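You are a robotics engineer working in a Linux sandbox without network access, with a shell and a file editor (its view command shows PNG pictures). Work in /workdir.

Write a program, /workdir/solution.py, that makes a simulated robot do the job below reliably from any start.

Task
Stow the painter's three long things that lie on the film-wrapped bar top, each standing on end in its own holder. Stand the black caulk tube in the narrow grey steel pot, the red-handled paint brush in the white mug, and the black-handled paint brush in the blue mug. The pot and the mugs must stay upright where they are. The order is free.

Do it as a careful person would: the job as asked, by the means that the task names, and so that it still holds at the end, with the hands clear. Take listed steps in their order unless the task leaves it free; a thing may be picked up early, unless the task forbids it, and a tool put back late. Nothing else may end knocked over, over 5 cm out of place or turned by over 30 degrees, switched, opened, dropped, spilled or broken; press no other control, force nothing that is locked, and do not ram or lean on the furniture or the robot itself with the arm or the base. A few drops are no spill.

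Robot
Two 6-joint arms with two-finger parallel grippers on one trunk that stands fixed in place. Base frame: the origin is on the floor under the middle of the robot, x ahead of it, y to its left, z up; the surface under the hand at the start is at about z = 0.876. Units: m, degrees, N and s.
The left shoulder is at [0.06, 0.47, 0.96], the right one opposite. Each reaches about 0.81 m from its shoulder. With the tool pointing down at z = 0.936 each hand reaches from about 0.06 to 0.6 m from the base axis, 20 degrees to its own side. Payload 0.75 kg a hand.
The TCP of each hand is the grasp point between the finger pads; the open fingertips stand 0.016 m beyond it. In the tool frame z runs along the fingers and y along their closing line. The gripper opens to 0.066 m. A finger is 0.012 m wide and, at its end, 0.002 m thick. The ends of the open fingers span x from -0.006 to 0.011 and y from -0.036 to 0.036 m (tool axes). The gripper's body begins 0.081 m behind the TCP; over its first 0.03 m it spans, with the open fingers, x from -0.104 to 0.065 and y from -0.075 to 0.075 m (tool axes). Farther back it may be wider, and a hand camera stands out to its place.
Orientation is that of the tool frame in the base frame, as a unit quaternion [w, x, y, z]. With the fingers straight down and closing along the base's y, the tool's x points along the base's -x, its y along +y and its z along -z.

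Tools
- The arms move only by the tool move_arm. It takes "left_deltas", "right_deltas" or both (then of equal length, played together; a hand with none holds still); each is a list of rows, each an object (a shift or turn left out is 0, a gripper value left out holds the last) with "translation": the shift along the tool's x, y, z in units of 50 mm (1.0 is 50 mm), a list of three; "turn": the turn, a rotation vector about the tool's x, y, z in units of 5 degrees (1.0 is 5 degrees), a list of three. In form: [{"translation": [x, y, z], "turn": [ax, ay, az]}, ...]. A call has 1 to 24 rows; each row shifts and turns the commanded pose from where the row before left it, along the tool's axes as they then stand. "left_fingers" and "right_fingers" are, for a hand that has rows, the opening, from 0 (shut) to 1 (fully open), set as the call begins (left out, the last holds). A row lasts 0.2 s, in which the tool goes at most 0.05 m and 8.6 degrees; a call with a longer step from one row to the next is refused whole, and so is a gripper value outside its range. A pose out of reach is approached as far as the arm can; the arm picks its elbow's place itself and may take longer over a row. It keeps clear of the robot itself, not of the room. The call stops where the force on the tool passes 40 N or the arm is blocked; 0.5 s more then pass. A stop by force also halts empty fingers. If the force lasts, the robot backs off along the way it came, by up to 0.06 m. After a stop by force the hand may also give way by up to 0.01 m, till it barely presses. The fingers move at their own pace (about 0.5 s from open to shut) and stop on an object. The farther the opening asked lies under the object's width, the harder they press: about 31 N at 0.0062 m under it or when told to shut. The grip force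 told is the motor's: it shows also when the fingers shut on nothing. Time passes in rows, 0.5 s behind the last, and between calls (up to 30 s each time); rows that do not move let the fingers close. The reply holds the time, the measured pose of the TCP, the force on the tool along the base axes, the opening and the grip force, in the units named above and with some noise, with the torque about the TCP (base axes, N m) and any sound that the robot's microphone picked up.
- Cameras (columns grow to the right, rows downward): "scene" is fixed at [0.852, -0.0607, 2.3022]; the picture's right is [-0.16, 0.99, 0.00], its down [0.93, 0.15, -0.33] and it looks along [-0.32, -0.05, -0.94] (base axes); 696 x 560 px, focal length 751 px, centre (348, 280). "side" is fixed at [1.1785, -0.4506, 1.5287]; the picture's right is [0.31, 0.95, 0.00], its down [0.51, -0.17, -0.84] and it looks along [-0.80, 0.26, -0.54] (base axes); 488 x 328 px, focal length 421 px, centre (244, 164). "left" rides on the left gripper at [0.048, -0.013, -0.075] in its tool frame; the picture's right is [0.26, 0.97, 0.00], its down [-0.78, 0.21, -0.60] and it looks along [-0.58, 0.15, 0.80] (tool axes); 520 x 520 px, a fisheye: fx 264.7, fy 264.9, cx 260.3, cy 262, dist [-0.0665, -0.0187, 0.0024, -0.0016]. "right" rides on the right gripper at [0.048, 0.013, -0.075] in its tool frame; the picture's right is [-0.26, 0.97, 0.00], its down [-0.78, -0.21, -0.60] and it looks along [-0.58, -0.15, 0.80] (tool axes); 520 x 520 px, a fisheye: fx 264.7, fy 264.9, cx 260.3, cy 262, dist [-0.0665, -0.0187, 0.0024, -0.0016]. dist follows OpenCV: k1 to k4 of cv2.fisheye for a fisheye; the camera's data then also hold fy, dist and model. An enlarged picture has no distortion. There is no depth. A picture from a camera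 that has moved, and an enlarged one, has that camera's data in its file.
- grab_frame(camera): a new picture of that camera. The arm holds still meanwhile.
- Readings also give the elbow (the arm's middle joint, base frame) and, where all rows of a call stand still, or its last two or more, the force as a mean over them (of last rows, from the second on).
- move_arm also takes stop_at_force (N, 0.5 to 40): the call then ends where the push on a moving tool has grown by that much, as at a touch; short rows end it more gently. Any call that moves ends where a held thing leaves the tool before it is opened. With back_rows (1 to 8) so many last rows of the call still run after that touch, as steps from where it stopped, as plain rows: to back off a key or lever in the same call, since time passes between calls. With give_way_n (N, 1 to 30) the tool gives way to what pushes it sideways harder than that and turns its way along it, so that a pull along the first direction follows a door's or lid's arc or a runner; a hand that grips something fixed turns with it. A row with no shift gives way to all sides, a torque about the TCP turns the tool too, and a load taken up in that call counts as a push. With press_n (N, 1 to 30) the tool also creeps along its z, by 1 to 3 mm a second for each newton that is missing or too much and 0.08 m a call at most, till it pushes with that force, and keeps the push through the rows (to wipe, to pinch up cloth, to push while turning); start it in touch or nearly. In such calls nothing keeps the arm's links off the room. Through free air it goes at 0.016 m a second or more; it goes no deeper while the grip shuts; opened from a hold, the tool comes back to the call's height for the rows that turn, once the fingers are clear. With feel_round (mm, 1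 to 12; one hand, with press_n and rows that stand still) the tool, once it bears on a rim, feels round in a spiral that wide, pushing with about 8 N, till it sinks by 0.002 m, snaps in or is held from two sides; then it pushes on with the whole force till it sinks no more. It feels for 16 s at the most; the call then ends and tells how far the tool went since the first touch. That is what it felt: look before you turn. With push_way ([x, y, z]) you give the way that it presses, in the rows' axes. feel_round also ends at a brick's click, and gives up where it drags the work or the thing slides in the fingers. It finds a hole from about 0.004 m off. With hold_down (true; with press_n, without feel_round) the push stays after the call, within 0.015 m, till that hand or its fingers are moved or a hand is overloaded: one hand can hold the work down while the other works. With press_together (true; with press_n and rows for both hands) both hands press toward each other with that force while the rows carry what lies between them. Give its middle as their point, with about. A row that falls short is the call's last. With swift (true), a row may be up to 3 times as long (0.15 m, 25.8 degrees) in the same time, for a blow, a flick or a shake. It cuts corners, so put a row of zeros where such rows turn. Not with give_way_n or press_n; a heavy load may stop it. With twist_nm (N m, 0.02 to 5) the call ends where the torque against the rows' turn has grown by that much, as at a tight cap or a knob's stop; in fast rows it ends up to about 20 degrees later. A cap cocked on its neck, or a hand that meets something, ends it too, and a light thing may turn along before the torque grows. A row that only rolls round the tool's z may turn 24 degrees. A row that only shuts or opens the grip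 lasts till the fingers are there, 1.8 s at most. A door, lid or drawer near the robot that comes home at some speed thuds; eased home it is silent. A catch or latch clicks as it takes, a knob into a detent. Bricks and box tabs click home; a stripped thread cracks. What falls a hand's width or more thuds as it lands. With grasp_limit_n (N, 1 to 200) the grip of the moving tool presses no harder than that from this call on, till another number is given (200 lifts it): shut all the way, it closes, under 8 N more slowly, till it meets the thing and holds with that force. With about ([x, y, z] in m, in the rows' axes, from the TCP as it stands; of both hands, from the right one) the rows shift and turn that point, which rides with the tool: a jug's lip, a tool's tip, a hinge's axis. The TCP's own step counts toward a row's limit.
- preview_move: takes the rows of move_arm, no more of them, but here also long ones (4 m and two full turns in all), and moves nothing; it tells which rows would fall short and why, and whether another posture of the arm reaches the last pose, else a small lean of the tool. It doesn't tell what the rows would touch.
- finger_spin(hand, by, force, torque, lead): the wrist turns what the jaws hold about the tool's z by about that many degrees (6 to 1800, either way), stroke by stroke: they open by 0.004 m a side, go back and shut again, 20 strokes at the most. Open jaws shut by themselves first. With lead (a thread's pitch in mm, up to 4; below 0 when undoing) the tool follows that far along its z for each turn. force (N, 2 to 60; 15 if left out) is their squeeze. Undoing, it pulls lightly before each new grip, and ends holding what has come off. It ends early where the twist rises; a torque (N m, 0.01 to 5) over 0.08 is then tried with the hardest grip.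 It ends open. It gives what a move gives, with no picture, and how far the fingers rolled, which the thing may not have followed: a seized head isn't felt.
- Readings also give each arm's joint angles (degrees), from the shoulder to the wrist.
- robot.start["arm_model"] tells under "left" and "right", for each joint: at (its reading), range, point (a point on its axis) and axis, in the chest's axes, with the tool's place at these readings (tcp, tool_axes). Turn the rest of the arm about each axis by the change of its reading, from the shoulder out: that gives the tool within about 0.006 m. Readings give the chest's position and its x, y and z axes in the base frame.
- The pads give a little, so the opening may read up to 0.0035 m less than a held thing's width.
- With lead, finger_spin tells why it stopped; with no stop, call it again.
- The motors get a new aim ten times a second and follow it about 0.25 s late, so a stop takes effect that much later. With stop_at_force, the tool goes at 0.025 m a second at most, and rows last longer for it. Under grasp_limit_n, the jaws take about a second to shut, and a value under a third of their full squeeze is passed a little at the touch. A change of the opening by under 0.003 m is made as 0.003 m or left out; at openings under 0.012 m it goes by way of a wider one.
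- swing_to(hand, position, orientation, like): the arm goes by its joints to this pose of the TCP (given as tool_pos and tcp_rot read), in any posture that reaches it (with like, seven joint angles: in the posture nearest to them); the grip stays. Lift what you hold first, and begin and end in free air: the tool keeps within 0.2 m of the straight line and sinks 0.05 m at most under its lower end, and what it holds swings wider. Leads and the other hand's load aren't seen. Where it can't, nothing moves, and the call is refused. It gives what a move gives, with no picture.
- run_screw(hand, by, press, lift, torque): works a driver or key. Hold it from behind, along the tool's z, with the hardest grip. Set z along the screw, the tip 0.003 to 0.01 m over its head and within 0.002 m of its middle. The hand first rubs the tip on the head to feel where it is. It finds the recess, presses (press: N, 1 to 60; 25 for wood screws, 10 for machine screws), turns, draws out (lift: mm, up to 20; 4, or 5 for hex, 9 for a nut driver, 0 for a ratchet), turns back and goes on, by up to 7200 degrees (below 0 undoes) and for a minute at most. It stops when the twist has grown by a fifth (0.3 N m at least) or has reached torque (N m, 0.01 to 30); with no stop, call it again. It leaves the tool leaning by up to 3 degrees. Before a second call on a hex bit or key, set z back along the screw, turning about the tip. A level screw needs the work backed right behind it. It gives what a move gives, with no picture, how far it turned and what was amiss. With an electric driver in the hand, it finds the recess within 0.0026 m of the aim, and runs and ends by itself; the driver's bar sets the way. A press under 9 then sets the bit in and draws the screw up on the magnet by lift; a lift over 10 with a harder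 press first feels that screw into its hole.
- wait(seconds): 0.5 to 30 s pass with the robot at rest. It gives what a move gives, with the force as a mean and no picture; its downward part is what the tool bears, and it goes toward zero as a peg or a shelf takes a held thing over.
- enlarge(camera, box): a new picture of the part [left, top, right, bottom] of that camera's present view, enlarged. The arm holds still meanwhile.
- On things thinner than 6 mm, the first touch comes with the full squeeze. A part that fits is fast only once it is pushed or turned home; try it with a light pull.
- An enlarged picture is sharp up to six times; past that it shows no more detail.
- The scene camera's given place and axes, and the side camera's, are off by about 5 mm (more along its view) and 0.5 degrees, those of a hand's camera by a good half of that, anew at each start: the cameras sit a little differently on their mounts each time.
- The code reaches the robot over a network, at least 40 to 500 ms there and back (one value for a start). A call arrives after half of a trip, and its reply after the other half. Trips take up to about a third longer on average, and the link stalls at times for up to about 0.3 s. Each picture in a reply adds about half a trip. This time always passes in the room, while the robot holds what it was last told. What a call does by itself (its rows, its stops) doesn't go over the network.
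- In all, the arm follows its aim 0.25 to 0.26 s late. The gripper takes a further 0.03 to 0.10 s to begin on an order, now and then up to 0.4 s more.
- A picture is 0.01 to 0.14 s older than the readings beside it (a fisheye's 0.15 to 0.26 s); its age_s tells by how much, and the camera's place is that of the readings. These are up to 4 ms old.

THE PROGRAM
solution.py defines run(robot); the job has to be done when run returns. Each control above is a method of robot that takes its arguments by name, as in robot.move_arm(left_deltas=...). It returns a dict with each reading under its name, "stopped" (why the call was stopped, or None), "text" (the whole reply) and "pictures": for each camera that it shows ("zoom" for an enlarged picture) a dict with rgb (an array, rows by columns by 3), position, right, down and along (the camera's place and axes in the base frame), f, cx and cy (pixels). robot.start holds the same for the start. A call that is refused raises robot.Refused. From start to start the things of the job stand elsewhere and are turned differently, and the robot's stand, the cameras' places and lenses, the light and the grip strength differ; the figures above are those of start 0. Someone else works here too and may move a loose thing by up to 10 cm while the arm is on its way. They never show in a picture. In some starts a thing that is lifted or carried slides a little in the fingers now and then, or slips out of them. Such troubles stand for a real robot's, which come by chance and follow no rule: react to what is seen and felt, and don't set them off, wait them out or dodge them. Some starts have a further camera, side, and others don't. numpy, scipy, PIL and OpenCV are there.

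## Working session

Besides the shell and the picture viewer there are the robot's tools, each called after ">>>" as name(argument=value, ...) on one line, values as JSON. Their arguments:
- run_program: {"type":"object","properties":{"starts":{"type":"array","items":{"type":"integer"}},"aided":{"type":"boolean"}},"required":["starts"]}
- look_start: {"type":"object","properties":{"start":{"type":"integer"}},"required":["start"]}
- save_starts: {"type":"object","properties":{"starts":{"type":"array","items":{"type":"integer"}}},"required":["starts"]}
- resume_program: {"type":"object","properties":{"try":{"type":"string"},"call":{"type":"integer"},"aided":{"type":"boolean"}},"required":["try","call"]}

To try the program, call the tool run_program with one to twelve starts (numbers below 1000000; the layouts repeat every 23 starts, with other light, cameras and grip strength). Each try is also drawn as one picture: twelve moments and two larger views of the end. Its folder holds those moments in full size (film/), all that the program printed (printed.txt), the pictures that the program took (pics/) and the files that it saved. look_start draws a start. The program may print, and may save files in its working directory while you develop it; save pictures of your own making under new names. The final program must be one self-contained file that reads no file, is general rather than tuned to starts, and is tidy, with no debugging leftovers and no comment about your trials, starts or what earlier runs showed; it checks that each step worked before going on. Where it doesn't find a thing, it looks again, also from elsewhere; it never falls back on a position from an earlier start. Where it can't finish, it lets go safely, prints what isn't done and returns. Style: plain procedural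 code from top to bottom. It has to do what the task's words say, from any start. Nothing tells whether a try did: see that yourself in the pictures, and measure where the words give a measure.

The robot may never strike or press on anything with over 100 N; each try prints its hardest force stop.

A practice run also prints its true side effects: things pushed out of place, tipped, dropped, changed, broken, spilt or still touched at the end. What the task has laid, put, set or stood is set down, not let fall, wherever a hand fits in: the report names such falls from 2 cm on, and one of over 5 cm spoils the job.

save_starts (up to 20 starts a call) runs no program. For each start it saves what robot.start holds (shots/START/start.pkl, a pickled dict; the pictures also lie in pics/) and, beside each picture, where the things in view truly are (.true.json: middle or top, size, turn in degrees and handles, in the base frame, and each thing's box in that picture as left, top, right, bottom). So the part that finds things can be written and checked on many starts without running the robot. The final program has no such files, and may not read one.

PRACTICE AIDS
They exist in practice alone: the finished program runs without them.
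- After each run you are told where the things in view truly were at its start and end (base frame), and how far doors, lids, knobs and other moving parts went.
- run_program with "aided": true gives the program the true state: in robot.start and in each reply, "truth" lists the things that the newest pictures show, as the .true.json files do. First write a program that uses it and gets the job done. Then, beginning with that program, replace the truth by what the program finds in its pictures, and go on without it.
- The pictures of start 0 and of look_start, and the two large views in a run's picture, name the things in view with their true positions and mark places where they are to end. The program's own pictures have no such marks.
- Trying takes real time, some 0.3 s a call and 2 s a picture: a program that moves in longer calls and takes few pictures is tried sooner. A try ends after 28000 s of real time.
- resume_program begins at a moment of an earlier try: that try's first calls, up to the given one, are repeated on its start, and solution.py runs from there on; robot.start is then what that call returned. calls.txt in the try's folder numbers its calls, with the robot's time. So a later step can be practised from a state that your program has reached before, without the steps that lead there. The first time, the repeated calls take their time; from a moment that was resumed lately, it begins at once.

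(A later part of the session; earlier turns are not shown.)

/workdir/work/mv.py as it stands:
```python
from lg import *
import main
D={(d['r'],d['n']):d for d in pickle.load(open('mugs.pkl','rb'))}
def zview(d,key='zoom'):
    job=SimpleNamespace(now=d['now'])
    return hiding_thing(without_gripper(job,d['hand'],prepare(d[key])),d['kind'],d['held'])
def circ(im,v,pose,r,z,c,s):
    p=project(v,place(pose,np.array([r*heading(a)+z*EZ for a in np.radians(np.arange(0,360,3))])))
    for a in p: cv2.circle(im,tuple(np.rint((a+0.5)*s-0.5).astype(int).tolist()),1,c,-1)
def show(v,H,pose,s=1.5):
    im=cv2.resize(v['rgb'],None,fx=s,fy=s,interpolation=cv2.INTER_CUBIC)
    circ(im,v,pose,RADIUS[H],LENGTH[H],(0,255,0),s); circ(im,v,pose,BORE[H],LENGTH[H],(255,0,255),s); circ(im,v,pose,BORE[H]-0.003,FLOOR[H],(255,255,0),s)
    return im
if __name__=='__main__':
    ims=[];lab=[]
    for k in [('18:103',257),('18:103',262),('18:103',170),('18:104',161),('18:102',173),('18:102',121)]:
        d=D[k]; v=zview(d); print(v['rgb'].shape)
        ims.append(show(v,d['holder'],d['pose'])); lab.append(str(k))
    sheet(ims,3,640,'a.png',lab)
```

```bash
cd /workdir/work; sed -n 420,860p main.py
```

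```text
    plan = sample(cv2.GaussianBlur(view['features'], (0, 0), blur), pixels)
    plan[sample(view['clear'], pixels) < 0.99] = np.nan

    def onto_plan(X):
        return (eye + (X - eye) * (centre[2] - eye[2]) / np.minimum(X[:, 2:] - eye[2], -0.01) - centre)[:, :2] / cell

    def window(at):
        i, j = np.clip(np.rint(at).astype(int) + pad, 0, 2 * pad)
        return plan[i:i + 2 * n[0] + 1, j:j + 2 * n[1] + 1]

    scores = []
    for pose in poses:
        _, at, normals, steps = drawn(view, kind, pose, onto_plan)
        contrast = np.array([(window(a - 0.9 * d) - window(a + 0.9 * d)) @ step
                             for a, d, step in zip(at, normals, steps.astype(np.float32))])
        seen = np.maximum(np.isfinite(contrast).sum(0), 0.6 * len(at))
        scores.append(np.nansum(np.clip(contrast, -0.5, 1), 0) / seen)
    scores, found = np.array(scores), []
    for _ in range(count):
        k, i, j = np.unravel_index(scores.argmax(), scores.shape)
        found.append((scores[k, i, j], shift([(i - n[0]) * cell, (j - n[1]) * cell, 0]) @ poses[k]))
        scores[:, max(i - 3, 0):i + 4, max(j - 3, 0):j + 4] = -1
    return found


def best_fit(views, kind, guesses, freedom, spans=COARSE):
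    return max((fit(views, kind, guess, np.array(freedom), spans) for guess in guesses), key=lambda result: result[0])


def find_lying(view, kind, centre, half, angles, leeway):
    """A lying thing within a window. leeway: how well its height is known."""
    poses = [posed(kind, centre, heading(a)) for a in angles]
    guesses = [pose for _, pose in slide(view, kind, centre, half, poses, 8)]
    return best_fit([view], kind, guesses, (leeway, 0.02, 0.02, 0.1, 0.08, 8 * leeway))


def find_upright(view, kind, centres, half, leeway):
    """An upright thing whose key point lies within a window about one of the centres."""
    found = [hit for centre in centres
             for hit in slide(view, kind, centre, (half, half), [posed(kind, centre, EZ, EX)], 2, 0.003)]
    guesses = [pose for _, pose in sorted(found, key=lambda hit: -hit[0])[:5]]
    freedom = (0.02, 0.02, leeway, 5 * leeway, 5 * leeway, 0)
    score, pose = best_fit([view], kind, guesses, freedom)
    rim = key_point(kind, pose)
    tilted = [turn(tilt * heading(a), rim) @ posed(kind, rim, EZ, EX)
              for tilt in np.arange(0.06, 18 * leeway, 0.06) for a in np.arange(0, 6.2, 0.06 / tilt)]
    return best_fit([view], kind, [pose] + tilted, freedom, COARSE[1:])


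def with_handle(view, kind, pose):
    """A mug's pose, spun so that x points at its handle. A handle not seen is taken to be behind the mug."""
    view = hiding_thing(view, kind, pose)
    bow = np.array([[0.052 + 0.015 * np.cos(a), 0, 0.05 + 0.027 * np.sin(a)] for a in np.linspace(-2, 2, 15)])
    spun = [pose @ turn(a * EZ) for a in np.radians(np.arange(0, 360, 6))]
    shares = np.array([colour_share(view, place(p, bow), 'blue' if kind == 'blue' else 'pale') or 0 for p in spun])
    shares = sum(np.roll(shares, k) for k in (-1, 0, 1)) / 3
    behind = [p[:3, 0] @ unit(p[:3, 3] - view['position']) for p in spun]
    return spun[np.argmax(shares if shares.max() > 0.35 else behind)]


def find_ring(view, poses):
    """Of these poses of the tube next to the camera, the one whose ring covers the yellow best: score and pose."""
    bow = RADIUS['tube'] * np.array([heading(a) for a in np.linspace(-0.8, 0.8, 13)])
    yellow = [np.nansum(has_colour(view, carried(poses, bow + (RING + z) * EZ), 'yellow'), -1) / len(bow)
              for z in (-0.0024, 0.0024, -0.0041, 0.0041, -0.007, 0.007)]
    scores = (yellow[0] + yellow[1] - sum(yellow[2:]) / 2) / 2
    return scores.max(), poses[scores.argmax()]


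def find_foot(view, pose):
    """Swing the tube about its ring till its foot lies on a thin bright line: score and pose."""
    swings = np.radians([(a, b, 0) for a in np.arange(-3, 3.1, 0.25) for b in np.arange(-18, 18, 0.08)])
    poses = pose @ shift(RING * EZ) @ frame(Rotation.from_rotvec(swings).as_matrix()) @ shift(-RING * EZ)
    bow = arc(place(inv(pose), view['position']), 0, RADIUS['tube'], True, (0, 0), None, 25)[0][0]
    line, inside, outside = (sample(view['features'], project(view, carried(poses, bow + z * EZ)))
                             for z in (0.005, 0.017, -0.007))
    ridge = (line - np.maximum(inside, outside))[..., 0].clip(0, 0.25).mean(-1) / 0.25
    return ridge.max(), poses[ridge.argmax()]


def find_standing(view, kind, pose, face):
    """A thing that leans on the rim of its holder, which stands at pose. face: where its x pointed when let go."""
    holder, guesses = HOME[kind], []
    reach, leans = (0.003, [2]) if kind == 'tube' else (BORE[holder] - 0.008, np.arange(6, 56, 7))
    for a, lean in itertools.product(np.radians(np.arange(0, 360, 20)), np.radians(leans)):
        axis = np.cos(lean) * EZ + np.sin(lean) * heading(a)
        inside = min((LENGTH[holder] - FLOOR[holder]) / np.cos(lean), 2 * reach / np.sin(lean))
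        key = LENGTH[holder] * EZ + reach * heading(a) + (KEY[kind] - inside) * axis
        guesses += [pose @ posed(kind, key, axis, toward) for toward in (face, heading(a))]
    mouth = place(pose, BORE[holder] * CIRCLE + LENGTH[holder] * EZ)
    clear = hiding_thing(view, holder, pose)['clear'] + view['clear'] - hiding(view, mouth, 0)['clear']
    return best_fit([dict(view, clear=clear)], kind, guesses, (0.005, 0.005, 0.004, 0.05, 0.05, 0.3))


def find_broom(view):
    """The broom whose handle leans in over the far edge of the bar."""
    guesses = []
    for y in (-0.4, 0, 0.4):
        centre = np.array([0.68, y, TOP + 0.1])
        poses = [posed('broom', centre, unit(heading(a) - 1.15 * EZ)) for a in np.radians(np.arange(-90, 91, 5))]
        guesses += [pose for _, pose in slide(view, 'broom', centre, (0.2, 0.2), poses, 2)]
    return best_fit([view], 'broom', guesses, (0.015, 0.015, 0.015, 0.1, 0.1, 0))


# ---------------------------------------------------------------- the arms

def shoulder(hand):
    return np.array([0.06, -0.47 * SIDE[hand], 0.96])


def forward(hand, q):
    """The tool's poses and the elbow's places for an array of joint angles."""
    base = spin(EZ, SIDE[hand] * q[..., 0])
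    elbow = shoulder(hand) + UPPER_ARM * (base @ spin(EY, q[..., 1] + ELBOW_OFFSET))[..., 2]
    fore = base @ spin(EY, q[..., 1] + q[..., 2])
    R = fore @ spin(EZ, SIDE[hand] * q[..., 3]) @ spin(EY, q[..., 4]) @ spin(EZ, SIDE[hand] * q[..., 5])
    return frame(R, elbow + FOREARM * fore[..., 2] + WRIST * R[..., 2]), elbow


def inverse(hand, T):
    """The joint angles for an array of tool poses. A pose out of reach gives a straight elbow."""
    w = T[..., :3, 3] - WRIST * T[..., :3, 2] - shoulder(hand)
    d = np.clip(np.linalg.norm(w, axis=-1), 0.05, UPPER_ARM + FOREARM - 1e-6)
    swing, pitch = np.arctan2(w[..., 1], w[..., 0]), np.arctan2(np.hypot(w[..., 0], w[..., 1]), w[..., 2])
    upper = pitch - np.arccos((UPPER_ARM ** 2 + d * d - FOREARM ** 2) / (2 * UPPER_ARM * d)) - ELBOW_OFFSET
    fore = pitch + np.arccos((FOREARM ** 2 + d * d - UPPER_ARM ** 2) / (2 * FOREARM * d))
    M = np.swapaxes(spin(EZ, swing) @ spin(EY, fore), -1, -2) @ T[..., :3, :3]
    return np.stack([SIDE[hand] * swing, upper, fore - upper, SIDE[hand] * np.arctan2(M[..., 1, 2], M[..., 0, 2]),
                     np.arccos(np.clip(M[..., 2, 2], -1, 1)), SIDE[hand] * np.arctan2(M[..., 2, 1], -M[..., 2, 0])], -1)


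def slack(q):
    """How far each joint is from its limits. The wrist bends less with the gripper's motor on the inside."""
    room = np.minimum(q - LOW, HIGH - q)
    room[..., 4] = np.minimum(room[..., 4], HIGH[4] - 0.45 * np.maximum(-np.cos(q[..., 5]), 0) - q[..., 4])
    return room


def tool_pose(job, hand):
    w, x, y, z = job.now[hand + '_tcp_rot']
    return frame(Rotation.from_quat([x, y, z, w]).as_matrix(), job.now[hand + '_tool_pos'])


def held_pose(job, hand):
    return tool_pose(job, hand) @ inv(job.grip)


def wrist_point(job, hand):
    return place(tool_pose(job, hand), -WRIST * EZ)


def joint_angles(job, hand):
    return np.radians(np.delete(job.now[hand + '_joint angles'], 2))


def links(job, hand):
    """The arm as it stands, as cylinders: start, end, radius."""
    tool, elbow = forward(hand, joint_angles(job, hand))
    wrist, tip, motor, camera = place(tool, np.array([[0, 0, -WRIST], [0, 0, 0.02], [-0.115, 0, -0.1], [0.07, 0, -0.1]]))
    return [(shoulder(hand), elbow, 0.05), (elbow, wrist, 0.045), (wrist, tip, 0.045), (motor, camera, 0.04),
            (*place(tool, np.array([[0, -0.08, -0.085], [0, 0.08, -0.085]])), 0.035)]


# ---------------------------------------------------------------- planning

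def obstacles(job, hand, but=()):
    """What the hand has to keep clear of, as cylinders: start, end, radius."""
    found = [(place(pose, x * EX + z0 * EZ), place(pose, x * EX + z1 * EZ), radius)
             for kind, pose in job.poses.items() if kind not in but for z0, z1, radius, x in BODY[kind]]
    for kind in job.missing & {'black', 'red'} & set(job.poses):
        if at_home(job, kind, job.poses[kind]):
            # Not having been seen, it may lean any way in its mug.
            rim = key_point(HOME[kind], job.poses[HOME[kind]])
            found.append((rim + 0.04 * EZ, rim + 0.13 * EZ, 0.08))
    for other in SIDE:
        found.append((shoulder(other) - 0.15 * EZ, shoulder(other) + 0.03 * EZ, 0.075))
        if other != hand:
            found += [(a, b, radius + 0.02) for a, b, radius in links(job, other)]
    return found


def load_balls(kind, grip):
    """Balls in the tool frame that cover a held thing."""
    return np.array([[*place(inv(grip), z * EZ), radius] for z0, z1, radius, _ in BODY[kind]
                     for z in np.linspace(z0 + radius / 2, z1 - radius / 2, int((z1 - z0) / 0.03) + 1)])


def carried(tools, balls):
    return balls[:, :3] @ np.swapaxes(tools[..., :3, :3], -1, -2) + tools[..., None, :3, 3]


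def clearance(centres, radii, cylinders):
    """The least gap between the balls and the cylinders."""
    least = np.full(centres.shape[:-1], 1.0)
    for a, b, radius in cylinders:
        d, length = centres - a, np.linalg.norm(b - a)
        along = d @ (b - a) / length
        out = np.sqrt(np.maximum(np.einsum('...i,...i', d, d) - along ** 2, 0)) - radius
        beyond = np.abs(along - length / 2) - length / 2
        gap = np.hypot(np.maximum(out, 0), np.maximum(beyond, 0)) + np.minimum(np.maximum(out, beyond), 0)
        least = np.minimum(least, gap)
    return (least - radii).min(-1)


def straying(job, centres, radii):
    """How far the balls reach into unknown room: past the outermost things on the bar, or behind the arms."""
    ys = [key_point(kind, pose)[1] for kind, pose in job.poses.items()] or [0]
    past = np.maximum(min(ys) - 0.04 - centres[..., 1], centres[..., 1] - max(ys) - 0.07) + radii
    return np.maximum(np.minimum(past, centres[..., 0] + radii - 0.45), radii - centres[..., 0]).clip(0).max(-1)


def hazard(job, hand, q, cylinders, load=None):
    """For an array of postures: a cost for strain and closeness, the least gap and the least joint slack."""
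    tools, elbow = forward(hand, q)
    balls = HAND if load is None else np.vstack([HAND, load])
    wrist = tools[..., :3, 3] - WRIST * tools[..., :3, 2]
    centres = np.concatenate([carried(tools, balls), np.stack([elbow, (elbow + wrist) / 2], -2)], -2)
    radii = np.append(balls[:, 3], (0.045, 0.04))
    gap = clearance(centres[..., :-2, :], radii[:-2], cylinders)
    gap = np.minimum(gap, clearance(centres[..., -1:, :], radii[-1:], cylinders))
    gap = np.minimum(gap, (centres[..., 2] - radii).min(-1) - TOP + 0.02 * (load is None))
    room = slack(q)
    strain = np.exp(-np.maximum(room / np.radians([5, 4, 6, 6, 7, 6]), -3)).sum(-1)
    strain += 0.4 * np.exp((np.radians(45) - q[..., 2]) / np.radians(14))
    cost = strain + 3 * np.exp(-np.maximum(gap, -0.04) / 0.013) + (straying(job, centres, radii) / 0.02) ** 2
    return cost, gap, room.min(-1)


def sequence_cost(job, hand, tools, cylinders):
    """The cost of sequences of tool poses (second last array axes) that straight moves will join."""
    q = inverse(hand, tools)
    cost, gap, room = hazard(job, hand, q, cylinders)
    jump = np.abs(np.diff(q, axis=-2)).max((-1, -2))
    return np.where((room.min(-1) > 0) & (gap.min(-1) > 0) & (jump < 1), cost.mean(-1) + jump ** 2, np.inf)


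def grip_for(kind, tilt):
    """The tool's pose in the thing's frame, with the fingers tilted toward its foot."""
    return frame(np.stack([EZ, EY, -EX], -1), GRIP_AT[kind] * EZ) @ turn(-tilt * EY) @ shift(-GRIP_DEPTH[kind] * EZ)


def raised(hand, tool, height):
    """The tool's pose that much higher, leaning away from the shoulder where the reach calls for it."""
    tool = shift(height * EZ) @ tool
    axis = unit(np.cross(tool[:3, 3] - shoulder(hand), EZ))
    leaning = np.array([turn(axis * lean, tool[:3, 3]) @ tool for lean in np.radians(np.arange(0, 36, 3))])
    return leaning[np.argmax(np.minimum(inverse(hand, leaning)[:, 2], np.radians(36)))]


def approach(hand, pose, grip, distance):
    """The tool's pose at a distance from the grip: over a lying thing, or beside one that stands."""
    return pose @ grip @ shift(-distance * EZ) if upright(pose) else raised(hand, pose @ grip, distance)


def pick_cost(job, hand, kind, pose, grip):
    tools = np.array([approach(hand, pose, grip, distance) for distance in (LOOK, LOOK / 2, 0)])
    leaned = np.linalg.norm(difference(tools[-1], pose @ grip)[1])
    return sequence_cost(job, hand, tools, obstacles(job, hand, [kind])) + 8 * leaned


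def seat_for(kind, azimuth, lean):
    """The thing's pose in its holder's frame: the hand comes from azimuth, and the thing leans toward it."""
    face = heading(azimuth)
    axis = np.cos(lean) * EZ + np.sin(lean) * face
    return posed(kind, FLOOR[HOME[kind]] * EZ - 0.044 * np.tan(lean) * face + KEY[kind] * axis, axis, face)


def peek(hand, kind):
    """The tool's step aside that lets its camera see the holder past a thick thing."""
    return shift(0.065 * SIDE[hand] * (kind == 'tube') * EY)


def best_seat(job, hand, kind, grip):
    """The cheapest way to stand a thing, gripped like this, in its holder: cost and seat.

    A brush is set down leaning, if possible away from the hand, so that it comes to rest on that side.
    """
    holder = HOME[kind]
    ways = list(itertools.product(np.radians(np.arange(0, 360, 4)), np.radians([0] if kind == 'tube' else [-11, 11])))
    seats = np.array([seat_for(kind, *way) for way in ways])
    seated = shift(job.poses[holder][:3, 3]) @ seats @ grip
    over = shift((LENGTH[holder] + HOVER) * EZ) @ seated
    tools = np.stack([over @ peek(hand, kind), over, shift(0.06 * EZ) @ seated, seated, seated @ shift(-BACK_OFF * EZ)], 1)
    cost = sequence_cost(job, hand, tools, obstacles(job, hand, [kind, holder]))
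    cost += 0.3 * (seated[:, 2, 2] > -0.05) + 2.5 * (np.array(ways)[:, 1] > 0)
    return cost.min(), seats[cost.argmin()]


def best_grip(job, kind, pose):
    """The cheapest way to take a thing at pose to its holder, or else to take it at all.

    Returns the cost, the hand, the grip and the side of the thing that the hand comes from.
    """
    options, faces = [], CIRCLE if upright(pose) else [EZ]
    for hand, tilt in itertools.product(SIDE, TILTS):
        grip = grip_for(kind, np.radians(tilt))
        costs = [pick_cost(job, hand, kind, facing(kind, pose, face), grip) for face in faces]
        cost = min(costs) + ((tilt - 15) / 20) ** 2
        if np.isfinite(cost):
            cost += min(best_seat(job, hand, kind, grip)[0], 50)
        options.append((cost, hand, grip, faces[np.argmin(costs)]))
    return min(options, key=lambda option: option[0])


def free_spots(job, hand, kind):
    """Lying poses for a thing that are clear of the others and within the part of the bar known to be there."""
    known = cv2.convexHull(np.array(job.ground, np.float32))
    cylinders, balls = obstacles(job, hand, [kind]), load_balls(kind, np.eye(4))
    spots = np.array([posed(kind, np.array([x, y, level(kind, False)]), heading(a)) for x in np.arange(0.33, 0.7, 0.04)
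                      for y in np.arange(-0.48, 0.5, 0.04) for a in np.radians(np.arange(0, 360, 30))])
    spots = spots[clearance(carried(spots, balls), balls[:, 3], cylinders) > 0.015]
    return [spot for spot in spots if all(cv2.pointPolygonTest(known, end[:2].tolist(), True) > 0.01
                                          for end in place(spot, np.outer([0, 0.21], EZ)))]


def route(job, hand, goal):
    """Tool poses along a smooth curve of the joints that keeps clear of everything."""
    start, end = joint_angles(job, hand), inverse(hand, goal)
    cylinders, rng = obstacles(job, hand, [job.held]), np.random.default_rng(0)
    load = load_balls(job.held, job.grip) if job.held else None
    _, gaps, rooms = hazard(job, hand, np.array([start, end]), cylinders, load)
    least_gap, least_room = min(0.02, gaps.min() - 0.002), min(0, rooms[0])

    def curves(bends, count):
        t = (1 - np.cos(np.linspace(0, np.pi, count)[:, None])) / 2
        return start + t * (end - start) + sum(4 * t ** (k + 1) * (1 - t) ** (3 - k) * bends[:, None, k] for k in range(3))

    def costs(bends):
        q = curves(bends, 30)
        tips = forward(hand, q)[0][..., :3, 3]
        cost, gap, _ = hazard(job, hand, q, cylinders, load)
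        cost = cost.mean(-1) + 0.3 * cost[:, 6:-6].max(-1) + 300 * (least_gap - gap.min(-1)).clip(0)
        cost += 1.2 * (np.diff(q, axis=1) ** 2).sum((1, 2)) + 2 * np.linalg.norm(np.diff(tips, axis=1), axis=-1).sum(-1)
        if load is not None:
            cost += (((tips[:, [0, -1], 0].min() - 0.02 - tips[..., 0]).clip(0) / 0.05) ** 2).mean(-1)
        return cost

    for width in (0.5, 1, 1.5):
        elite, spread = np.zeros((1, 3, 6)), width * np.tile([0.6, 0.6, 0.8, 1.0, 0.8, 1.0], (3, 1))
        for _ in range(10):
            bends = np.vstack([elite, elite.mean(0) + spread * rng.standard_normal((160, 3, 6))])
            elite = bends[np.argsort(costs(bends))[:16]]
            spread = 0.4 * spread + 0.6 * elite.std(0)
        q = curves(elite[:1], 300)[0]
        _, gap, room = hazard(job, hand, q, cylinders, load)
        if gap.min() > least_gap - 0.003 and room.min() > least_room - 0.03:
            return forward(hand, q)[0]
    raise Setback('no clear way for the %s arm' % hand)


# ---------------------------------------------------------------- moving

def follow(job, hand, poses, pace):
    """Move along poses that begin where the tool stands. Tells whether it went the whole way."""
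    steps = [difference(a, b) for a, b in zip(poses, poses[1:])]
    effort = np.cumsum([0] + [max(np.linalg.norm(d) / 0.025, np.linalg.norm(w) / 0.1) for d, w in steps]) / pace
    marks = np.searchsorted(effort, np.linspace(0, effort[-1], int(effort[-1]) + 2))
    steps = [difference(poses[a], poses[b]) for a, b in zip(marks, marks[1:])]
    rows = [{'translation': (d / 0.05).tolist(), 'turn': (np.degrees(w) / 5).tolist()} for d, w in steps] + [STILL]
    for first in range(0, len(rows), 24):
        job.now = job.robot.move_arm(**{hand + '_deltas': rows[first:first + 24]})
        if job.held and job.now[hand + '_width'] < 0.006:
            kind, job.held = job.held, None
            job.poses[kind] = held_pose(job, hand)
            job.missing.add(kind)
            raise Setback('the %s slipped out of the fingers' % NAME[kind])
        if job.now['stopped']:
            return False
    return True


def move(job, hand, goal, pace):
    """Move straight to goal."""
    start = tool_pose(job, hand)
    d, w = difference(start, goal)
    return follow(job, hand, [start @ shift(t * d) @ turn(t * w) for t in np.linspace(0, 1, 80)], pace)


def settle(job, hand, goal, tolerance, pace=0.5):
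    """Move straight to goal, and go on adding what the soft, sticking joints fall short by. Returns the rest."""
    added = np.zeros(3)
    for count in range(8):
        tool = tool_pose(job, hand)
        miss = (goal - tool)[:3, 3]
        added += miss * (count > 0)
        close = np.linalg.norm(miss * [1, 1, 0.5]) < tolerance
        if close and np.linalg.norm(difference(tool, goal)[1]) < 8 * tolerance or np.linalg.norm(added) > 0.045:
            break
        move(job, hand, goal, pace)
    return np.linalg.norm(miss)


def lift(job, hand):
    """Raise a held thing that is close to the bar, a little away from its neighbours."""
    tool, load = tool_pose(job, hand), load_balls(job.held, job.grip)
    if (carried(tool, load)[:, 2] - load[:, 3]).min() < TOP + 0.03:
        lifts = np.array([raised(hand, shift(aside * heading(a)) @ tool, 0.06)
                          for aside in (0, 0.015) for a in np.radians(np.arange(0, 360, 45))])
        costs = hazard(job, hand, inverse(hand, lifts), obstacles(job, hand, [job.held]), load)[0]
        settle(job, hand, lifts[costs.argmin()], 0.006, pace=0.4)


def travel(job, hand, goal):
    """Go to goal by a clear way, and more slowly each time the arm is stopped."""
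    for pace in (1, 0.6, 0.4, 0.3):
        if job.held:
            lift(job, hand)
        if follow(job, hand, route(job, hand, goal), pace):
            break
    if np.linalg.norm(difference(tool_pose(job, hand), goal)[0]) > 0.06 or settle(job, hand, goal, 0.006) > 0.025:
        raise Setback('the %s hand did not get where it should' % hand)


def creep(job, hand, goal, tolerance, tip=np.zeros(3), way=-1):
    """Go down (or up) to goal in short steps, keeping the tip, a point in the tool frame, plumb with its goal.

    Returns how far short it ends. It stops at a touch from below, and where the hand does not follow at all.
    """
    trail, touch = 0, False
    for _ in range(50):
        tool = tool_pose(job, hand)
        miss = place(goal, tip) - place(tool, tip)
        aside, short = np.linalg.norm(miss[:2]), way * miss[2]
        if aside < tolerance and short < 0.002 + min(trail, 0.03) / 5 or touch or trail > 0.06:
            break
        step = np.clip(short + 0.002, 0, 4 * tolerance) * (aside < 1.5 * tolerance)
        move(job, hand, shift(way * (step - short) * EZ) @ goal, 0.25)
        gone = way * (tool_pose(job, hand) - tool)[2, 3]
        trail = max(trail + step - gone, 0)
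        touch = way < 0 and job.now[hand + '_force'][2] > TOUCH and gone < 0.002 + step / 2
    return short


def ease(job, hand, limit):
    """Raise the aim till the hand presses down with no more than limit, but not so far that it lifts."""
    height = tool_pose(job, hand)[2, 3]
    for _ in range(6):
        force = job.now[hand + '_force'][2]
        if force < limit or tool_pose(job, hand)[2, 3] > height + 0.001:
            break
        move(job, hand, shift(max((force - limit) / 2500, 0.003) * EZ) @ tool_pose(job, hand), 0.25)
```

```bash
cd /workdir/work; sed -n 860,1270p main.py; cat harness.py
```

```text
        move(job, hand, shift(max((force - limit) / 2500, 0.003) * EZ) @ tool_pose(job, hand), 0.25)


def set_fingers(job, hand, opening):
    for _ in range(3):
        job.now = job.robot.move_arm(**{hand + '_deltas': [STILL] * 4, hand + '_fingers': opening})
        if not job.now['stopped']:
            break


def let_go(job, hand):
    """Open the fingers and draw them straight back, as far as the arm's joints allow."""
    job.held = None
    set_fingers(job, hand, 1)
    goals = np.array([tool_pose(job, hand) @ shift(-back * EZ) for back in np.linspace(BACK_OFF, 0.05, 7)])
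    settle(job, hand, goals[np.argmax(slack(inverse(hand, goals)).min(-1).clip(max=0))], 0.008, pace=0.4)


def park(job, hand):
    """Bring an empty hand back over the robot's own platform, out of the cameras' way."""
    if tool_pose(job, hand)[2, 3] < TOP + 0.07:
        let_go(job, hand)
    elif job.now[hand + '_width'] < 0.06:
        set_fingers(job, hand, 1)
    goal = frame(spin(EZ, SIDE[hand]) @ np.diag([-1, 1, -1]), (0.14, -0.2 * SIDE[hand], 1.1))
    if np.linalg.norm(difference(tool_pose(job, hand), goal)[0]) > 0.03:
        travel(job, hand, goal)


# ---------------------------------------------------------------- looking

def grab(job, camera):
    return prepare(job.robot.grab_frame(camera=camera)['pictures'][camera])


def without_gripper(job, hand, view):
    finger = FINGER + job.now[hand + '_width'] / 2 * EY
    for corners in (finger, finger * [1, -1, 1], RAIL):
        view = hiding(view, place(tool_pose(job, hand), corners), 3)
    return view


def hand_view(job, hand):
    """A picture from the hand's camera, less what the gripper itself covers."""
    return without_gripper(job, hand, grab(job, hand))


def close_view(job, hand, view, point, radius):
    """An enlarged part of the hand camera's view: what lies within radius of point."""
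    half = radius * view['f'] / np.linalg.norm(point - view['position'])
    middle = np.clip(project(view, point), half, len(view['rgb']) - half)
    box = np.concatenate([middle - half, middle + half]).astype(int).tolist()
    return without_gripper(job, hand, prepare(job.robot.enlarge(camera=hand, box=box)['pictures']['zoom']))


def fixed_view(job, camera):
    """A picture from a fixed camera, less what the arms cover."""
    view = grab(job, camera)
    if camera == 'scene':
        view['position'] = view['position'] + job.offset
    cube = np.array(list(itertools.product((-0.8, 0.8), repeat=3)))
    for a, b, radius in links(job, 'left') + links(job, 'right'):
        view = hiding(view, np.vstack([a + radius * cube, b + radius * cube]))
    return view


def search_near(view, kind, pose, half, leeway):
    """Look for a thing within half of where it was."""
    if kind in BORE:
        return find_upright(view, kind, [key_point(kind, pose)], half, leeway)
    if upright(pose):
        steps = np.linspace(-half, half, int(half / 0.005) + 1)
        guesses = [shift([x, y, z]) @ pose for x in steps for y in steps for z in (-leeway, 0, leeway)]
        return best_fit([view], kind, guesses, (0.01, 0.01, leeway, 4 * leeway, 4 * leeway, 0))
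    angles = np.arctan2(pose[1, 2], pose[0, 2]) + np.radians(np.arange(-12, 13, 4))
    return find_lying(view, kind, key_point(kind, pose), (half, half), angles, leeway)


def search_bar(view, kind, standing=False):
    """Look for a thing anywhere on the bar."""
    if kind in BORE or standing:
        centres = [np.array([x, y, level(kind, True)])
                   for x in np.arange(0.3, 0.8, 0.14) for y in np.arange(-0.63, 0.64, 0.14)]
        return find_upright(view, kind, centres, 0.07, 0.003)
    centre = np.array([0.52, 0, level(kind, False)])
    return find_lying(view, kind, centre, (0.28, 0.68), np.radians(np.arange(0, 360, 4)), 0.003)


def at_home(job, kind, pose):
    """Whether a thing at pose is upright and in or over its holder."""
    return (HOME.get(kind) in job.poses and upright(pose)
            and np.hypot(*(pose - job.poses[HOME[kind]])[:2, 3]) < RADIUS[HOME[kind]] + 0.015)


def survey(job, view, kinds=KINDS):
    """Bring the places of these things up to date, and note which are missing. Tells whether one has moved."""
    def note(kind, pose):
        job.poses[kind] = with_handle(view, kind, pose) if kind in ('blue', 'white') else pose
        job.missing.discard(kind)
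        job.ground += [point[:2] for point in place(pose, np.outer([0, 0.21 * (kind in HOME)], EZ))]
        return hiding_thing(view, kind, pose)

    before = dict(job.poses)
    kinds = [kind for kind in KINDS if kind in kinds and kind != job.held
             and not any(kind in (thing, HOME[thing]) for thing in job.stowed)]
    for kind in set(KINDS) - set(kinds) - job.missing:
        view = hiding_thing(view, kind, job.poses[kind])
    for kind in kinds:
        if kind not in job.missing and trace(view, kind, before[kind], 0.002)['usable'].mean() > 0.65:
            rise = level(kind, upright(before[kind])) - key_point(kind, before[kind])[2]
            score, pose = search_near(view, kind, shift(rise * EZ) @ before[kind], 0.02, 0.003)
            if score > SURE:
                view = note(kind, pose)
            else:
                job.missing.add(kind)
    for kind, standing in [(kind, False) for kind in kinds] + [('tube', True)]:
        if kind in kinds and kind in job.missing:
            score, pose = search_bar(view, kind, standing)
            if score > SURE and not at_home(job, kind, pose):
                view = note(kind, pose)
    if 'broom' not in job.poses:
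        score, pose = find_broom(view)
        if score > SURE:
            job.poses['broom'] = pose
    return any(np.linalg.norm((before[kind] - job.poses[kind])[:3, 3]) > 0.02 for kind in before)


def find_things(job):
    """Survey the bar with both arms out of the way, and look from elsewhere for whatever is missing."""
    for hand in SIDE:
        park(job, hand)
    view = fixed_view(job, 'scene')
    for kind in list(job.stowed):
        if search_bar(view, kind)[0] > SURE + 0.08:
            job.stowed.remove(kind)
            job.missing |= {kind, HOME[kind]}
    survey(job, view)
    for kind in HOME:
        if kind in job.missing and kind in job.poses and upright(job.poses[kind]):
            look_into(job, kind)
    if job.missing and 'side' in job.robot.start['pictures']:
        survey(job, fixed_view(job, 'side'), job.missing)
    for hand, aside in itertools.product(SIDE, (0.12, 0.32)):
        if job.missing:
            outward = turn(np.radians(-50) * EY) @ frame(np.diag([1, -1, -1]))
            travel(job, hand, shift([0.4, -aside * SIDE[hand], 1.2]) @ outward)
            survey(job, hand_view(job, hand), job.missing)
            park(job, hand)


def find_again(job, view, kind):
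    """A thing's pose as a hand's camera sees it, provided that it is still about where it was."""
    score, pose = search_near(view, kind, job.poses[kind], 0.06, 0.012)
    if score > 0.35:
        return pose
    job.missing.add(kind)
    survey(job, view, [kind])
    raise Setback('the %s is not where it was' % NAME[kind])


def correct_scene(job, kind, pose):
    """The hand's camera has found a thing at pose: shift the scene camera's findings part of the way toward it."""
    job.errors[kind] = job.offset + (key_point(kind, pose) - key_point(kind, job.poses[kind])) * [1, 1, 0]
    change = np.clip(sum(job.errors.values()) / (len(job.errors) + 1), -0.015, 0.015) - job.offset
    job.offset = job.offset + change
    job.poses = {other: shift(change) @ job.poses[other] for other in job.poses}


def see_held(job, hand, view):
    """Measure the grip as it is now: the thing may have slid or swung in the fingers. Tells whether it was seen."""
    kind, tool = job.held, tool_pose(job, hand)
    if kind == 'tube':
        swung = [tool @ inv(grip_for(kind, tilt)) for tilt in np.radians(np.arange(-25, 41))]
        ring, pose = find_ring(view, np.array([pose @ shift(slid * EZ) for pose in swung
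                                               for slid in np.arange(-0.06, 0.03, 0.0007)]))
        close = close_view(job, hand, view, pose[:3, 3], 0.07)
        foot, pose = find_foot(close, pose)
        _, pose = best_fit([view, close], kind, [pose], (0.003, 0.003, 0.003, 0.02, 0.02, 0), FINE[1:] * 2)
        seen = min(ring, foot) > 0.4
    else:
        guesses = [tool @ inv(grip_for(kind, tilt)) @ shift(slid * EZ) for tilt in np.radians(np.arange(-25, 36, 5))
                   for slid in np.arange(-0.03, 0.035, 0.01)]
        score, pose = best_fit([view], kind, guesses, (0.004, 0.003, 0.008, 0.03, 0.08, 0.05))
        seen = score > 0.2
    if seen:
        job.poses[kind], job.grip = pose, inv(pose) @ tool
    return seen


def in_place(view, kind, pose, stretch, tolerance):
    """Whether the edges along this stretch of a thing lie where the pose puts them."""
    edge = trace(view, kind, pose, 0.004)
    part = (edge['points'][:, 2] > stretch[0]) & (edge['points'][:, 2] < stretch[1]) & (edge['strength'] > 0.5)
    return part.sum() > 4 and np.median(np.abs(edge['offset'] / edge['scale'])[part]) < tolerance


def sighted(job, hand):
    """Where the hand's camera should now see the holder that it sighted last.

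    A holder seems to lean by as much as the hand's attitude is off its reading, and so seems to drift as it moves.
    """
    pose, wrist = job.sight
    return shift(np.cross(wrist_point(job, hand) - wrist, np.cross(EZ, pose[:3, 2]))) @ pose


def holder_view(job, hand, view, pose):
    """An enlarged picture of the held thing's holder at pose: all of it, and less what that thing covers."""
    holder = HOME[job.held]
    close = close_view(job, hand, view, key_point(holder, pose) - 0.015 * EZ, RADIUS[holder] + 0.03)
    return close, hiding_thing(close, job.held, held_pose(job, hand))


def see_standing(job, hand, kind, pose):
    """Look whether a thing stands in its holder, which is about at pose. If so, note it as stowed."""
    holder, view = HOME[kind], hand_view(job, hand)
    _, pose = search_near(hiding_thing(view, kind, job.poses[kind]), holder, pose, 0.025, 0.012)
    score, thing = find_standing(view, kind, pose, unit(view['position'] - pose[:3, 3]) @ pose[:3, :3])
    seat = inv(pose) @ thing
    if score > 0.4 and seat[2, 3] < 0.025 and seat[2, 2] > np.cos(np.radians(40)):
        job.poses[kind] = shift(job.poses[holder][:3, 3]) @ seat
        job.missing -= {kind, holder}
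        job.stowed.append(kind)


def look_into(job, kind):
    """Look with a hand's camera, from up to two sides, whether a thing that went missing stands in its holder."""
    holder, grip = job.poses[HOME[kind]], grip_for(kind, np.radians(15))
    job.poses[kind] = shift(holder[:3, 3]) @ seat_for(kind, 0, 0)
    spots = np.array([job.poses[kind] @ turn(a * EZ) @ grip @ shift(-0.13 * EZ) for a in np.radians(np.arange(0, 360, 10))])
    for _ in range(2):
        costs = {hand: hazard(job, hand, inverse(hand, spots), obstacles(job, hand))[0] for hand in SIDE}
        hand = min(SIDE, key=lambda hand: costs[hand].min())
        if kind in job.missing and costs[hand].min() < 3:
            spot = spots[costs[hand].argmin()]
            travel(job, hand, spot)
            see_standing(job, hand, kind, holder)
            park(job, hand)
            spots = spots[spots[:, :3, 2] @ spot[:3, 2] < 0.7]


# ---------------------------------------------------------------- the steps

def pick(job, hand, kind, grip, face):
    """Take a thing from the bar and lift it."""
    travel(job, hand, approach(hand, facing(kind, job.poses[kind], face), grip, LOOK))
    if survey(job, fixed_view(job, 'scene')):
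        raise Setback('something on the bar was moved')
    pose = facing(kind, find_again(job, hand_view(job, hand), kind), face)
    for distance in (0.07, 0.05) if upright(pose) else (0.06, 0.03):
        settle(job, hand, approach(hand, pose, grip, distance), 0.003)
        score, seen = search_near(hand_view(job, hand), kind, pose, 0.015, 0.012)
        if score < 0.27 or np.linalg.norm(key_point(kind, seen) - key_point(kind, pose)) > 0.014:
            raise Setback('the %s is not where it was' % NAME[kind])
        pose = facing(kind, seen, face)
    correct_scene(job, kind, pose)
    if upright(pose):
        short = [settle(job, hand, approach(hand, pose, grip, distance), 0.003, 0.3) for distance in (0.025, 0)][-1]
    else:
        # A flat brush needs the fingertips right down on the film.
        deeper = 0.008 * (kind != 'tube')
        short = creep(job, hand, shift(-deeper * EZ) @ pose @ grip, 0.002) - deeper
        ease(job, hand, 10)
    if short > 0.01:
        raise Setback('the fingers do not get round the %s' % NAME[kind])
    set_fingers(job, hand, 0)
    if abs(job.now[hand + '_width'] - 2 * RADIUS[kind] + 0.002) > 0.007:
        raise Setback('the fingers missed the %s' % NAME[kind])
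    job.held, job.grip = kind, grip


def carry(job, hand):
    """Bring the held thing upright over its holder, and sight that holder. Returns the seat."""
    kind, holder, grip = job.held, HOME[job.held], job.grip
    lift(job, hand)
    job.poses[kind] = held_pose(job, hand)
    survey(job, fixed_view(job, 'scene'))
    cost, seat = best_seat(job, hand, kind, grip)
    if not np.isfinite(cost):
        raise Setback('the %s hand does not reach the %s' % (hand, NAME[holder]))
    over = shift(job.poses[holder][:3, 3] + (LENGTH[holder] + HOVER) * EZ) @ seat @ grip @ peek(hand, kind)
    travel(job, hand, over)
    view = hand_view(job, hand)
    if not see_held(job, hand, view):
        raise Setback('the %s is not seen where the fingers should hold it' % NAME[kind])
    slid, swung = map(np.linalg.norm, difference(grip, job.grip))
    if slid > 0.012 or swung > np.radians(6):
        raise Setback('the %s moved in the fingers' % NAME[kind])
    if survey(job, fixed_view(job, 'scene')):
        raise Setback('something on the bar was moved')
    pose = find_again(job, hiding_thing(view, kind, job.poses[kind]), holder)
    error = (key_point(holder, pose) - key_point(holder, job.poses[holder])) * [1, 1, 0]
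    if np.linalg.norm(error) > 0.012:
        settle(job, hand, shift(error) @ over, 0.005)
        view = hand_view(job, hand)
    score, pose = search_near(holder_view(job, hand, view, pose)[1], holder, pose, 0.015, 0.012)
    if score < 0.35:
        raise Setback('the %s is not seen clearly' % NAME[holder])
    job.sight = pose, wrist_point(job, hand)
    return seat


def insert(job, hand, seat):
    """Lower the held thing into its holder till it stands on the bottom, or take it out again."""
    def goal_for(gap):
        pose = sighted(job, hand)
        height = place(inv(pose) @ tool_pose(job, hand), tip)[2] - FLOOR[holder]
        return shift((depth + gap - height) * EZ) @ pose @ shift(height * EZ) @ seat @ job.grip

    kind, holder, tip = job.held, HOME[job.held], inv(job.grip)[:3, 3]
    depth = LENGTH[holder] - FLOOR[holder]
    for gap, tolerance in STAGES[kind]:
        if creep(job, hand, goal_for(gap), tolerance, tip) > 0.01:
            break
        view, pose = hand_view(job, hand), sighted(job, hand)
        close, rest = holder_view(job, hand, view, pose)
        guesses = [pose] + [shift(0.009 * way) @ pose for way in CIRCLE[::2] if gap > 0]
        score, pose = best_fit([rest], holder, guesses, (0.004, 0.004, 0.002, 0.005, 0.005, 0), (0.008, 0.005) + FINE)
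        steady = in_place(view, kind, held_pose(job, hand), (GRIP_AT[kind] - 0.02, 0.2), 0.7 * tolerance)
        if kind == 'tube' and gap > 0:
            steady &= in_place(close, kind, held_pose(job, hand), (-0.001, 0.011), tolerance + 0.0003)
        if score > 0.3 and steady:
            job.sight = pose, wrist_point(job, hand)
        elif gap > 0 or score < 0.2 and gap > -0.04:
            break
    else:
        if creep(job, hand, goal_for(-depth - 0.015), 0.003, tip) < 0.028:
            return
    creep(job, hand, goal_for(HOVER), 0.003, tip, way=1)
    raise Setback('the %s did not go into the %s' % (NAME[kind], NAME[holder]))


def release(job, hand):
    """Ease the push on a thing that has been set down, and let go of it."""
    job.poses[job.held] = held_pose(job, hand)
    ease(job, hand, 3)
    let_go(job, hand)


def stand(job, hand):
    """Stand the held thing in its holder, and check that it stays there."""
    kind = job.held
    seat = carry(job, hand)
    try:
        insert(job, hand, seat)
        release(job, hand)
    except Setback:
        if job.held:
            raise
        let_go(job, hand)
    job.missing.add(kind)
    see_standing(job, hand, kind, sighted(job, hand))
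    if kind in job.missing:
        raise Setback('the %s is not seen standing in the %s' % (NAME[kind], NAME[HOME[kind]]))


def lay_down(job, hand):
    """Lay the held thing on a free part of the bar, if possible where it can be taken to its holder from."""
    kind, options = job.held, []
    for spot in free_spots(job, hand, kind):
        cost = pick_cost(job, hand, kind, spot, job.grip)
        if np.isfinite(cost):
            options.append((cost, spot))
    options = sorted(options, key=lambda option: option[0])[:40]
    options = [(cost + min(best_grip(job, kind, spot)[0], 99), spot) for cost, spot in options]
    for _, spot in sorted(options, key=lambda option: option[0])[:4]:
        try:
            travel(job, hand, raised(hand, spot @ job.grip, 0.05))
            settle(job, hand, shift(0.025 * EZ) @ spot @ job.grip, 0.004)
            break
        except Setback:
            if not job.held:
                raise
    tool = tool_pose(job, hand)
    creep(job, hand, shift((TOP - tool[2, 3]) * EZ) @ tool, 0.003)
    job.missing.add(kind)
    release(job, hand)


def run(robot):
    job = SimpleNamespace(robot=robot, now=robot.start, poses={}, missing=set(KINDS), ground=[],
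                          errors={}, offset=np.zeros(3), held=None, grip=None, sight=None, stowed=[])
    picks, patience = dict.fromkeys(HOME, 0), 0
    for count in range(50):
        try:
            if job.held and patience > 0 and count < 40:
                patience -= 1
                stand(job, hand)
            elif job.held:
                lay_down(job, hand)
            else:
                find_things(job)
                left = [kind for kind in HOME if kind not in job.stowed and picks[kind] < 5
                        and not job.missing & {kind, HOME[kind]}]
                if not left or count >= 40:
                    break
                kind = min(left, key=lambda kind: picks[kind] // 2)
                picks[kind], patience = picks[kind] + 1, 6
                cost, hand, grip, face = best_grip(job, kind, job.poses[kind])
                if not np.isfinite(cost):
                    raise Setback('neither hand can get at the %s' % NAME[kind])
                pick(job, hand, kind, grip, face)
        except (Setback, robot.Refused) as setback:
            print('Setback: %s.' % setback)
    for kind in HOME:
        done = 'Done' if kind in job.stowed else 'NOT done'
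        print('%s: the %s in the %s.' % (done, NAME[kind], NAME[HOME[kind]]))


# ======================= development harness
import pickle as _pickle, traceback as _tb
_LOG = []
def _f(x, n=1): return np.array2string(np.round(np.asarray(x, float), n), separator=',', suppress_small=True).replace(' ', '')
def _pp(kind, p): return '%s ax%s' % (_f(key_point(kind, p) * 1000, 0), _f(p[:3, 2], 3))
class _R:
    def __init__(s, r): s.r, s.start, s.Refused, s.n, s.pic = r, r.start, r.Refused, 0, 0
    def __getattr__(s, name):
        def f(**kw):
            out = getattr(s.r, name)(**kw); s.n += 1
            _LOG.append(('call', s.n, name, kw, {k: v for k, v in out.items() if k != 'pictures'},
                         {c: {k: (cv2.imencode('.png', v)[1] if k == 'rgb' else v) for k, v in p.items()} for c, p in out.get('pictures', {}).items()}))
            if name == 'move_arm':
                h = 'left' if 'left_deltas' in kw else 'right'
                extra = {k: v for k, v in kw.items() if 'deltas' not in k}
                if extra or out['stopped'] or 'reach' in out['text'] or _VERBOSE:
                    print('  #%d t%.0f %s rows %d %s pos %s F %s w %.4f %s %s' % (s.n, out['time_s'], h, len(kw[h + '_deltas']), extra, _f(np.array(out[h + '_tool_pos']) * 1000), _f(out[h + '_force'], 0), out[h + '_width'], out['stopped'] or '', [l for l in out['text'].split('\n') if 'reach' in l] or ''))
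            elif name == 'grab_frame': print('  #%d picture %s' % (s.n, kw['camera']))
            return out
        return f
_VERBOSE = False
def _wrap(name, show):
    g = globals().get(name)
    if g is None: return
    def f(*a, **k):
        out = g(*a, **k)
        try: show(a, out)
        except Exception as e: print('show', name, repr(e))
        return out
    globals()[name] = f
def _s1(a, o):
    _LOG.append(('fit', a[1], o[0], o[1]))
    if 'dist' in a[0] or o[0] < 0.6 or np.linalg.norm((o[1] - a[2])[:2, 3]) > 0.006: print('    near %s %.2f %s' % (a[1], o[0], _pp(a[1], o[1])))
_wrap('search_near', _s1)
_QUIET = [0]
_wrap('search_bar', lambda a, o: print('    bar %s %.2f %s' % (a[1], o[0], _pp(a[1], o[1]))))
_wrap('find_broom', lambda a, o: print('    broom %.2f %s' % (o[0], _pp('broom', o[1]))))
def _s2(a, o):
    job, kind = a[0], a[0].held; g = job.grip; p = job.poses[kind]; sc = likeness(a[2], kind, p); _LOG.append(('held', kind, sc, p))
    print('    held %s %s %.2f/%.2f tcp in thing %s tilt %.1f side %.1f foot %s ax %s' % (kind, o, sc, _LAST[-1][0], _f(g[:3, 3] * 1000), np.degrees(np.arcsin(-g[2, 2])), np.degrees(np.arcsin(g[2, 1])), _f(p[:3, 3] * 1000), _f(p[:3, 2], 3)))
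_wrap('see_held', _s2)
_LAST = []
_wrap('best_fit', lambda a, o: _LAST.append(o))
def _s5(a, o):
    e = trace(a[0], a[1], a[2], 0.004); near = (e['points'][:, 2] > a[3][0]) & (e['points'][:, 2] < a[3][1]) & (e['strength'] > 0.5)
    print('    in_place', a[3], o, 'n %d median %.2f mm' % (near.sum(), 1000 * np.median(np.abs(e['offset'] / e['scale'])[near]) if near.any() else 0))
_wrap('in_place', _s5)
_wrap('find_ring', lambda a, o: print('    ring %.2f' % o[0], end=''))
_wrap('find_foot', lambda a, o: print('    foot %.2f' % o[0], end=''))
_wrap('ease', lambda a, o: print('    EASE z %.1f Fz %.0f' % (a[0].now[a[1] + '_tool_pos'][2] * 1000, a[0].now[a[1] + '_force'][2])))
_wrap('creep', lambda a, o: print('    CREEP short %.1f Fz %.0f z %.1f' % (o * 1000, a[0].now[a[1] + '_force'][2], a[0].now[a[1] + '_tool_pos'][2] * 1000)))
_wrap('best_grip', lambda a, o: a[0].held or print('PLAN %s cost %.2f %s tilt %.0f' % (a[1], o[0], o[1], np.degrees(np.arcsin(-o[2][2, 2])))))
_wrap('correct_scene', lambda a, o: print('    offset', _f(a[0].offset * 1000)))
def _s4(a, o):
    job, kind = a[0], a[0].held; o = o[1]; p = tool_pose(job, a[1]) @ inv(job.grip); rel = inv(o) @ p
    _LOG.append(('held', kind, 0, p)); _LOG.append(('fit', HOME[kind], _LAST[-1][0], o))
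    print('    SIGHT %.2f holder %s foot in holder %s ax %s' % (_LAST[-1][0], _pp(HOME[kind], o), _f(rel[:3, 3] * 1000), _f(rel[:3, 2], 3)))
_wrap('see_holder', _s4)
def _s3(a, o):
    kind = a[1]; _LOG.append(('held', kind, *o)); rel = inv(a[2]) @ o[1]
    print('    STAND', kind, 'thing %.2f foot %s lean %.0f' % (o[0], _f(rel[:3, 3] * 1000), np.degrees(np.arccos(rel[2, 2]))))
_wrap('find_standing', _s3)
_run = run
def run(robot):
    _LOG.append(('call', 0, 'start', {}, {k: v for k, v in robot.start.items() if k != 'pictures'}, {}))
    try: _run(_R(robot))
    except Exception: print(_tb.format_exc())
    finally:
        for e in _LOG[::-1]:
            if e[0] == 'call' and e[4].get('truth'):
                for t in e[4]['truth']:
                    if 'tilt' in t: print('END', t['name'], t['centre'], 'tilt', t['tilt'], t['foot_top_z'])
                break
        _pickle.dump(_LOG, open('log.pkl', 'wb'))
```

```bash
cd /workdir/work; grep -n -A4 "def peek" main_v4.py; cat q4.py; cat edlib.py; cat pr.sh
```

```text
666:def peek(hand, kind):
667-    """The tool's step aside that lets its camera see the holder past a thick thing."""
668-    return shift(np.array([0, 0.055 * SIDE[hand], -0.025]) * (kind == 'tube'))
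669-
670-
from t9 import *
import main, pickle
from mv import D
d=D[('18:104',29)]; T0=tool_pose(SimpleNamespace(now=d['now']),'right'); w=prepare(d['wide'])
def cam(T):
    M=T@inv(T0); v=dict(w,position=place(M,w['position']),**{k:M[:3,:3]@w[k] for k in('right','down','along')})
    x,y,z,q=Rotation.from_matrix(T[:3,:3]).as_quat()
    return without_gripper(SimpleNamespace(now={'right_tcp_rot':[q,x,y,z],'right_tool_pos':T[:3,3],'right_width':0.044}),'right',v)
W={i:world(i) for i in (7,10,15,18,0)}
for pk in [(0.055,-0.025),(0.065,0),(0.065,-0.02),(0.075,-0.02),(0.075,-0.035),(0.085,-0.035),(0.085,-0.05),(0.1,-0.05),(0.1,-0.07)]:
    main.peek=lambda hand,kind: shift([0,pk[0],pk[1]])
    s=str(pk)
    for tilt in (11,20):
        g=grip_for('tube',np.radians(tilt)); T=shift([0.55,-0.3,TOP+0.14])@seat_for('tube',2,0)@g@main.peek(0,0)
        v=hiding_thing(cam(T),'tube',T@inv(g))
        u=[trace(v,'pot',shift(np.array([0.55,-0.3,TOP])+e),0.002)['usable'].mean() for e in [0*EZ]+list(0.01*CIRCLE[::4])]
        s+=' vis %.2f min %.2f'%(u[0],min(u))
    for i,(P,o) in W.items():
        job=SimpleNamespace(now={},poses=P,held=None,missing=set(),grip=None)
        for h in SIDE: fake(h,inverse(h,parkpose(h)),job.now)
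        wall=[(np.array([x,-0.53,0.8])+o,np.array([x,-0.53,2])+o,0.03) for x in (0.6,0.64,0.68)]
        k='tube'; h='right'; g=grip_for(k,np.radians(15)); c2,seat=best_seat(job,h,k,g)
        hov=shift((0.1+HOVER)*EZ)@P['pot']@seat@g; B=np.vstack([HAND,load_balls(k,g)])
        s+=' | %d c%.1f az%.0f %.0f'%(i,c2,np.degrees(np.arctan2(seat[1,0],seat[0,0])),1000*clearance(carried(hov@main.peek(h,k),B),B[:,3],wall))
    print(s)
class F:
    def __init__(s,p): s.p=p; s.s=open(p).read()
    def rep(s,a,b,cnt=1):
        assert s.s.count(a)==cnt,(a,s.s.count(a))
        s.s=s.s.replace(a,b)
    def between(s,a,b,new):
        i=s.s.index(a); j=s.s.index(b,i) if b else len(s.s)
        s.s=s.s[:i]+new+s.s[j:]
    def save(s): open(s.p,'w').write(s.s)
#!/bin/bash
# pr.sh RUN START : compact log
grep -v -E "^    near (blue|white|pot|red|black|tube) .*@|picture scene|^PLAN.*XX" ../runs/$(printf %03d $1)_start$2/printed.txt | sed -E 's/ \(the readings are from after the stop\).*//; s/stopped in row ([0-9]+) \((left|right) hand\): the force on the tool passed its limit at/STOP r\1/' | cut -c1-170
```

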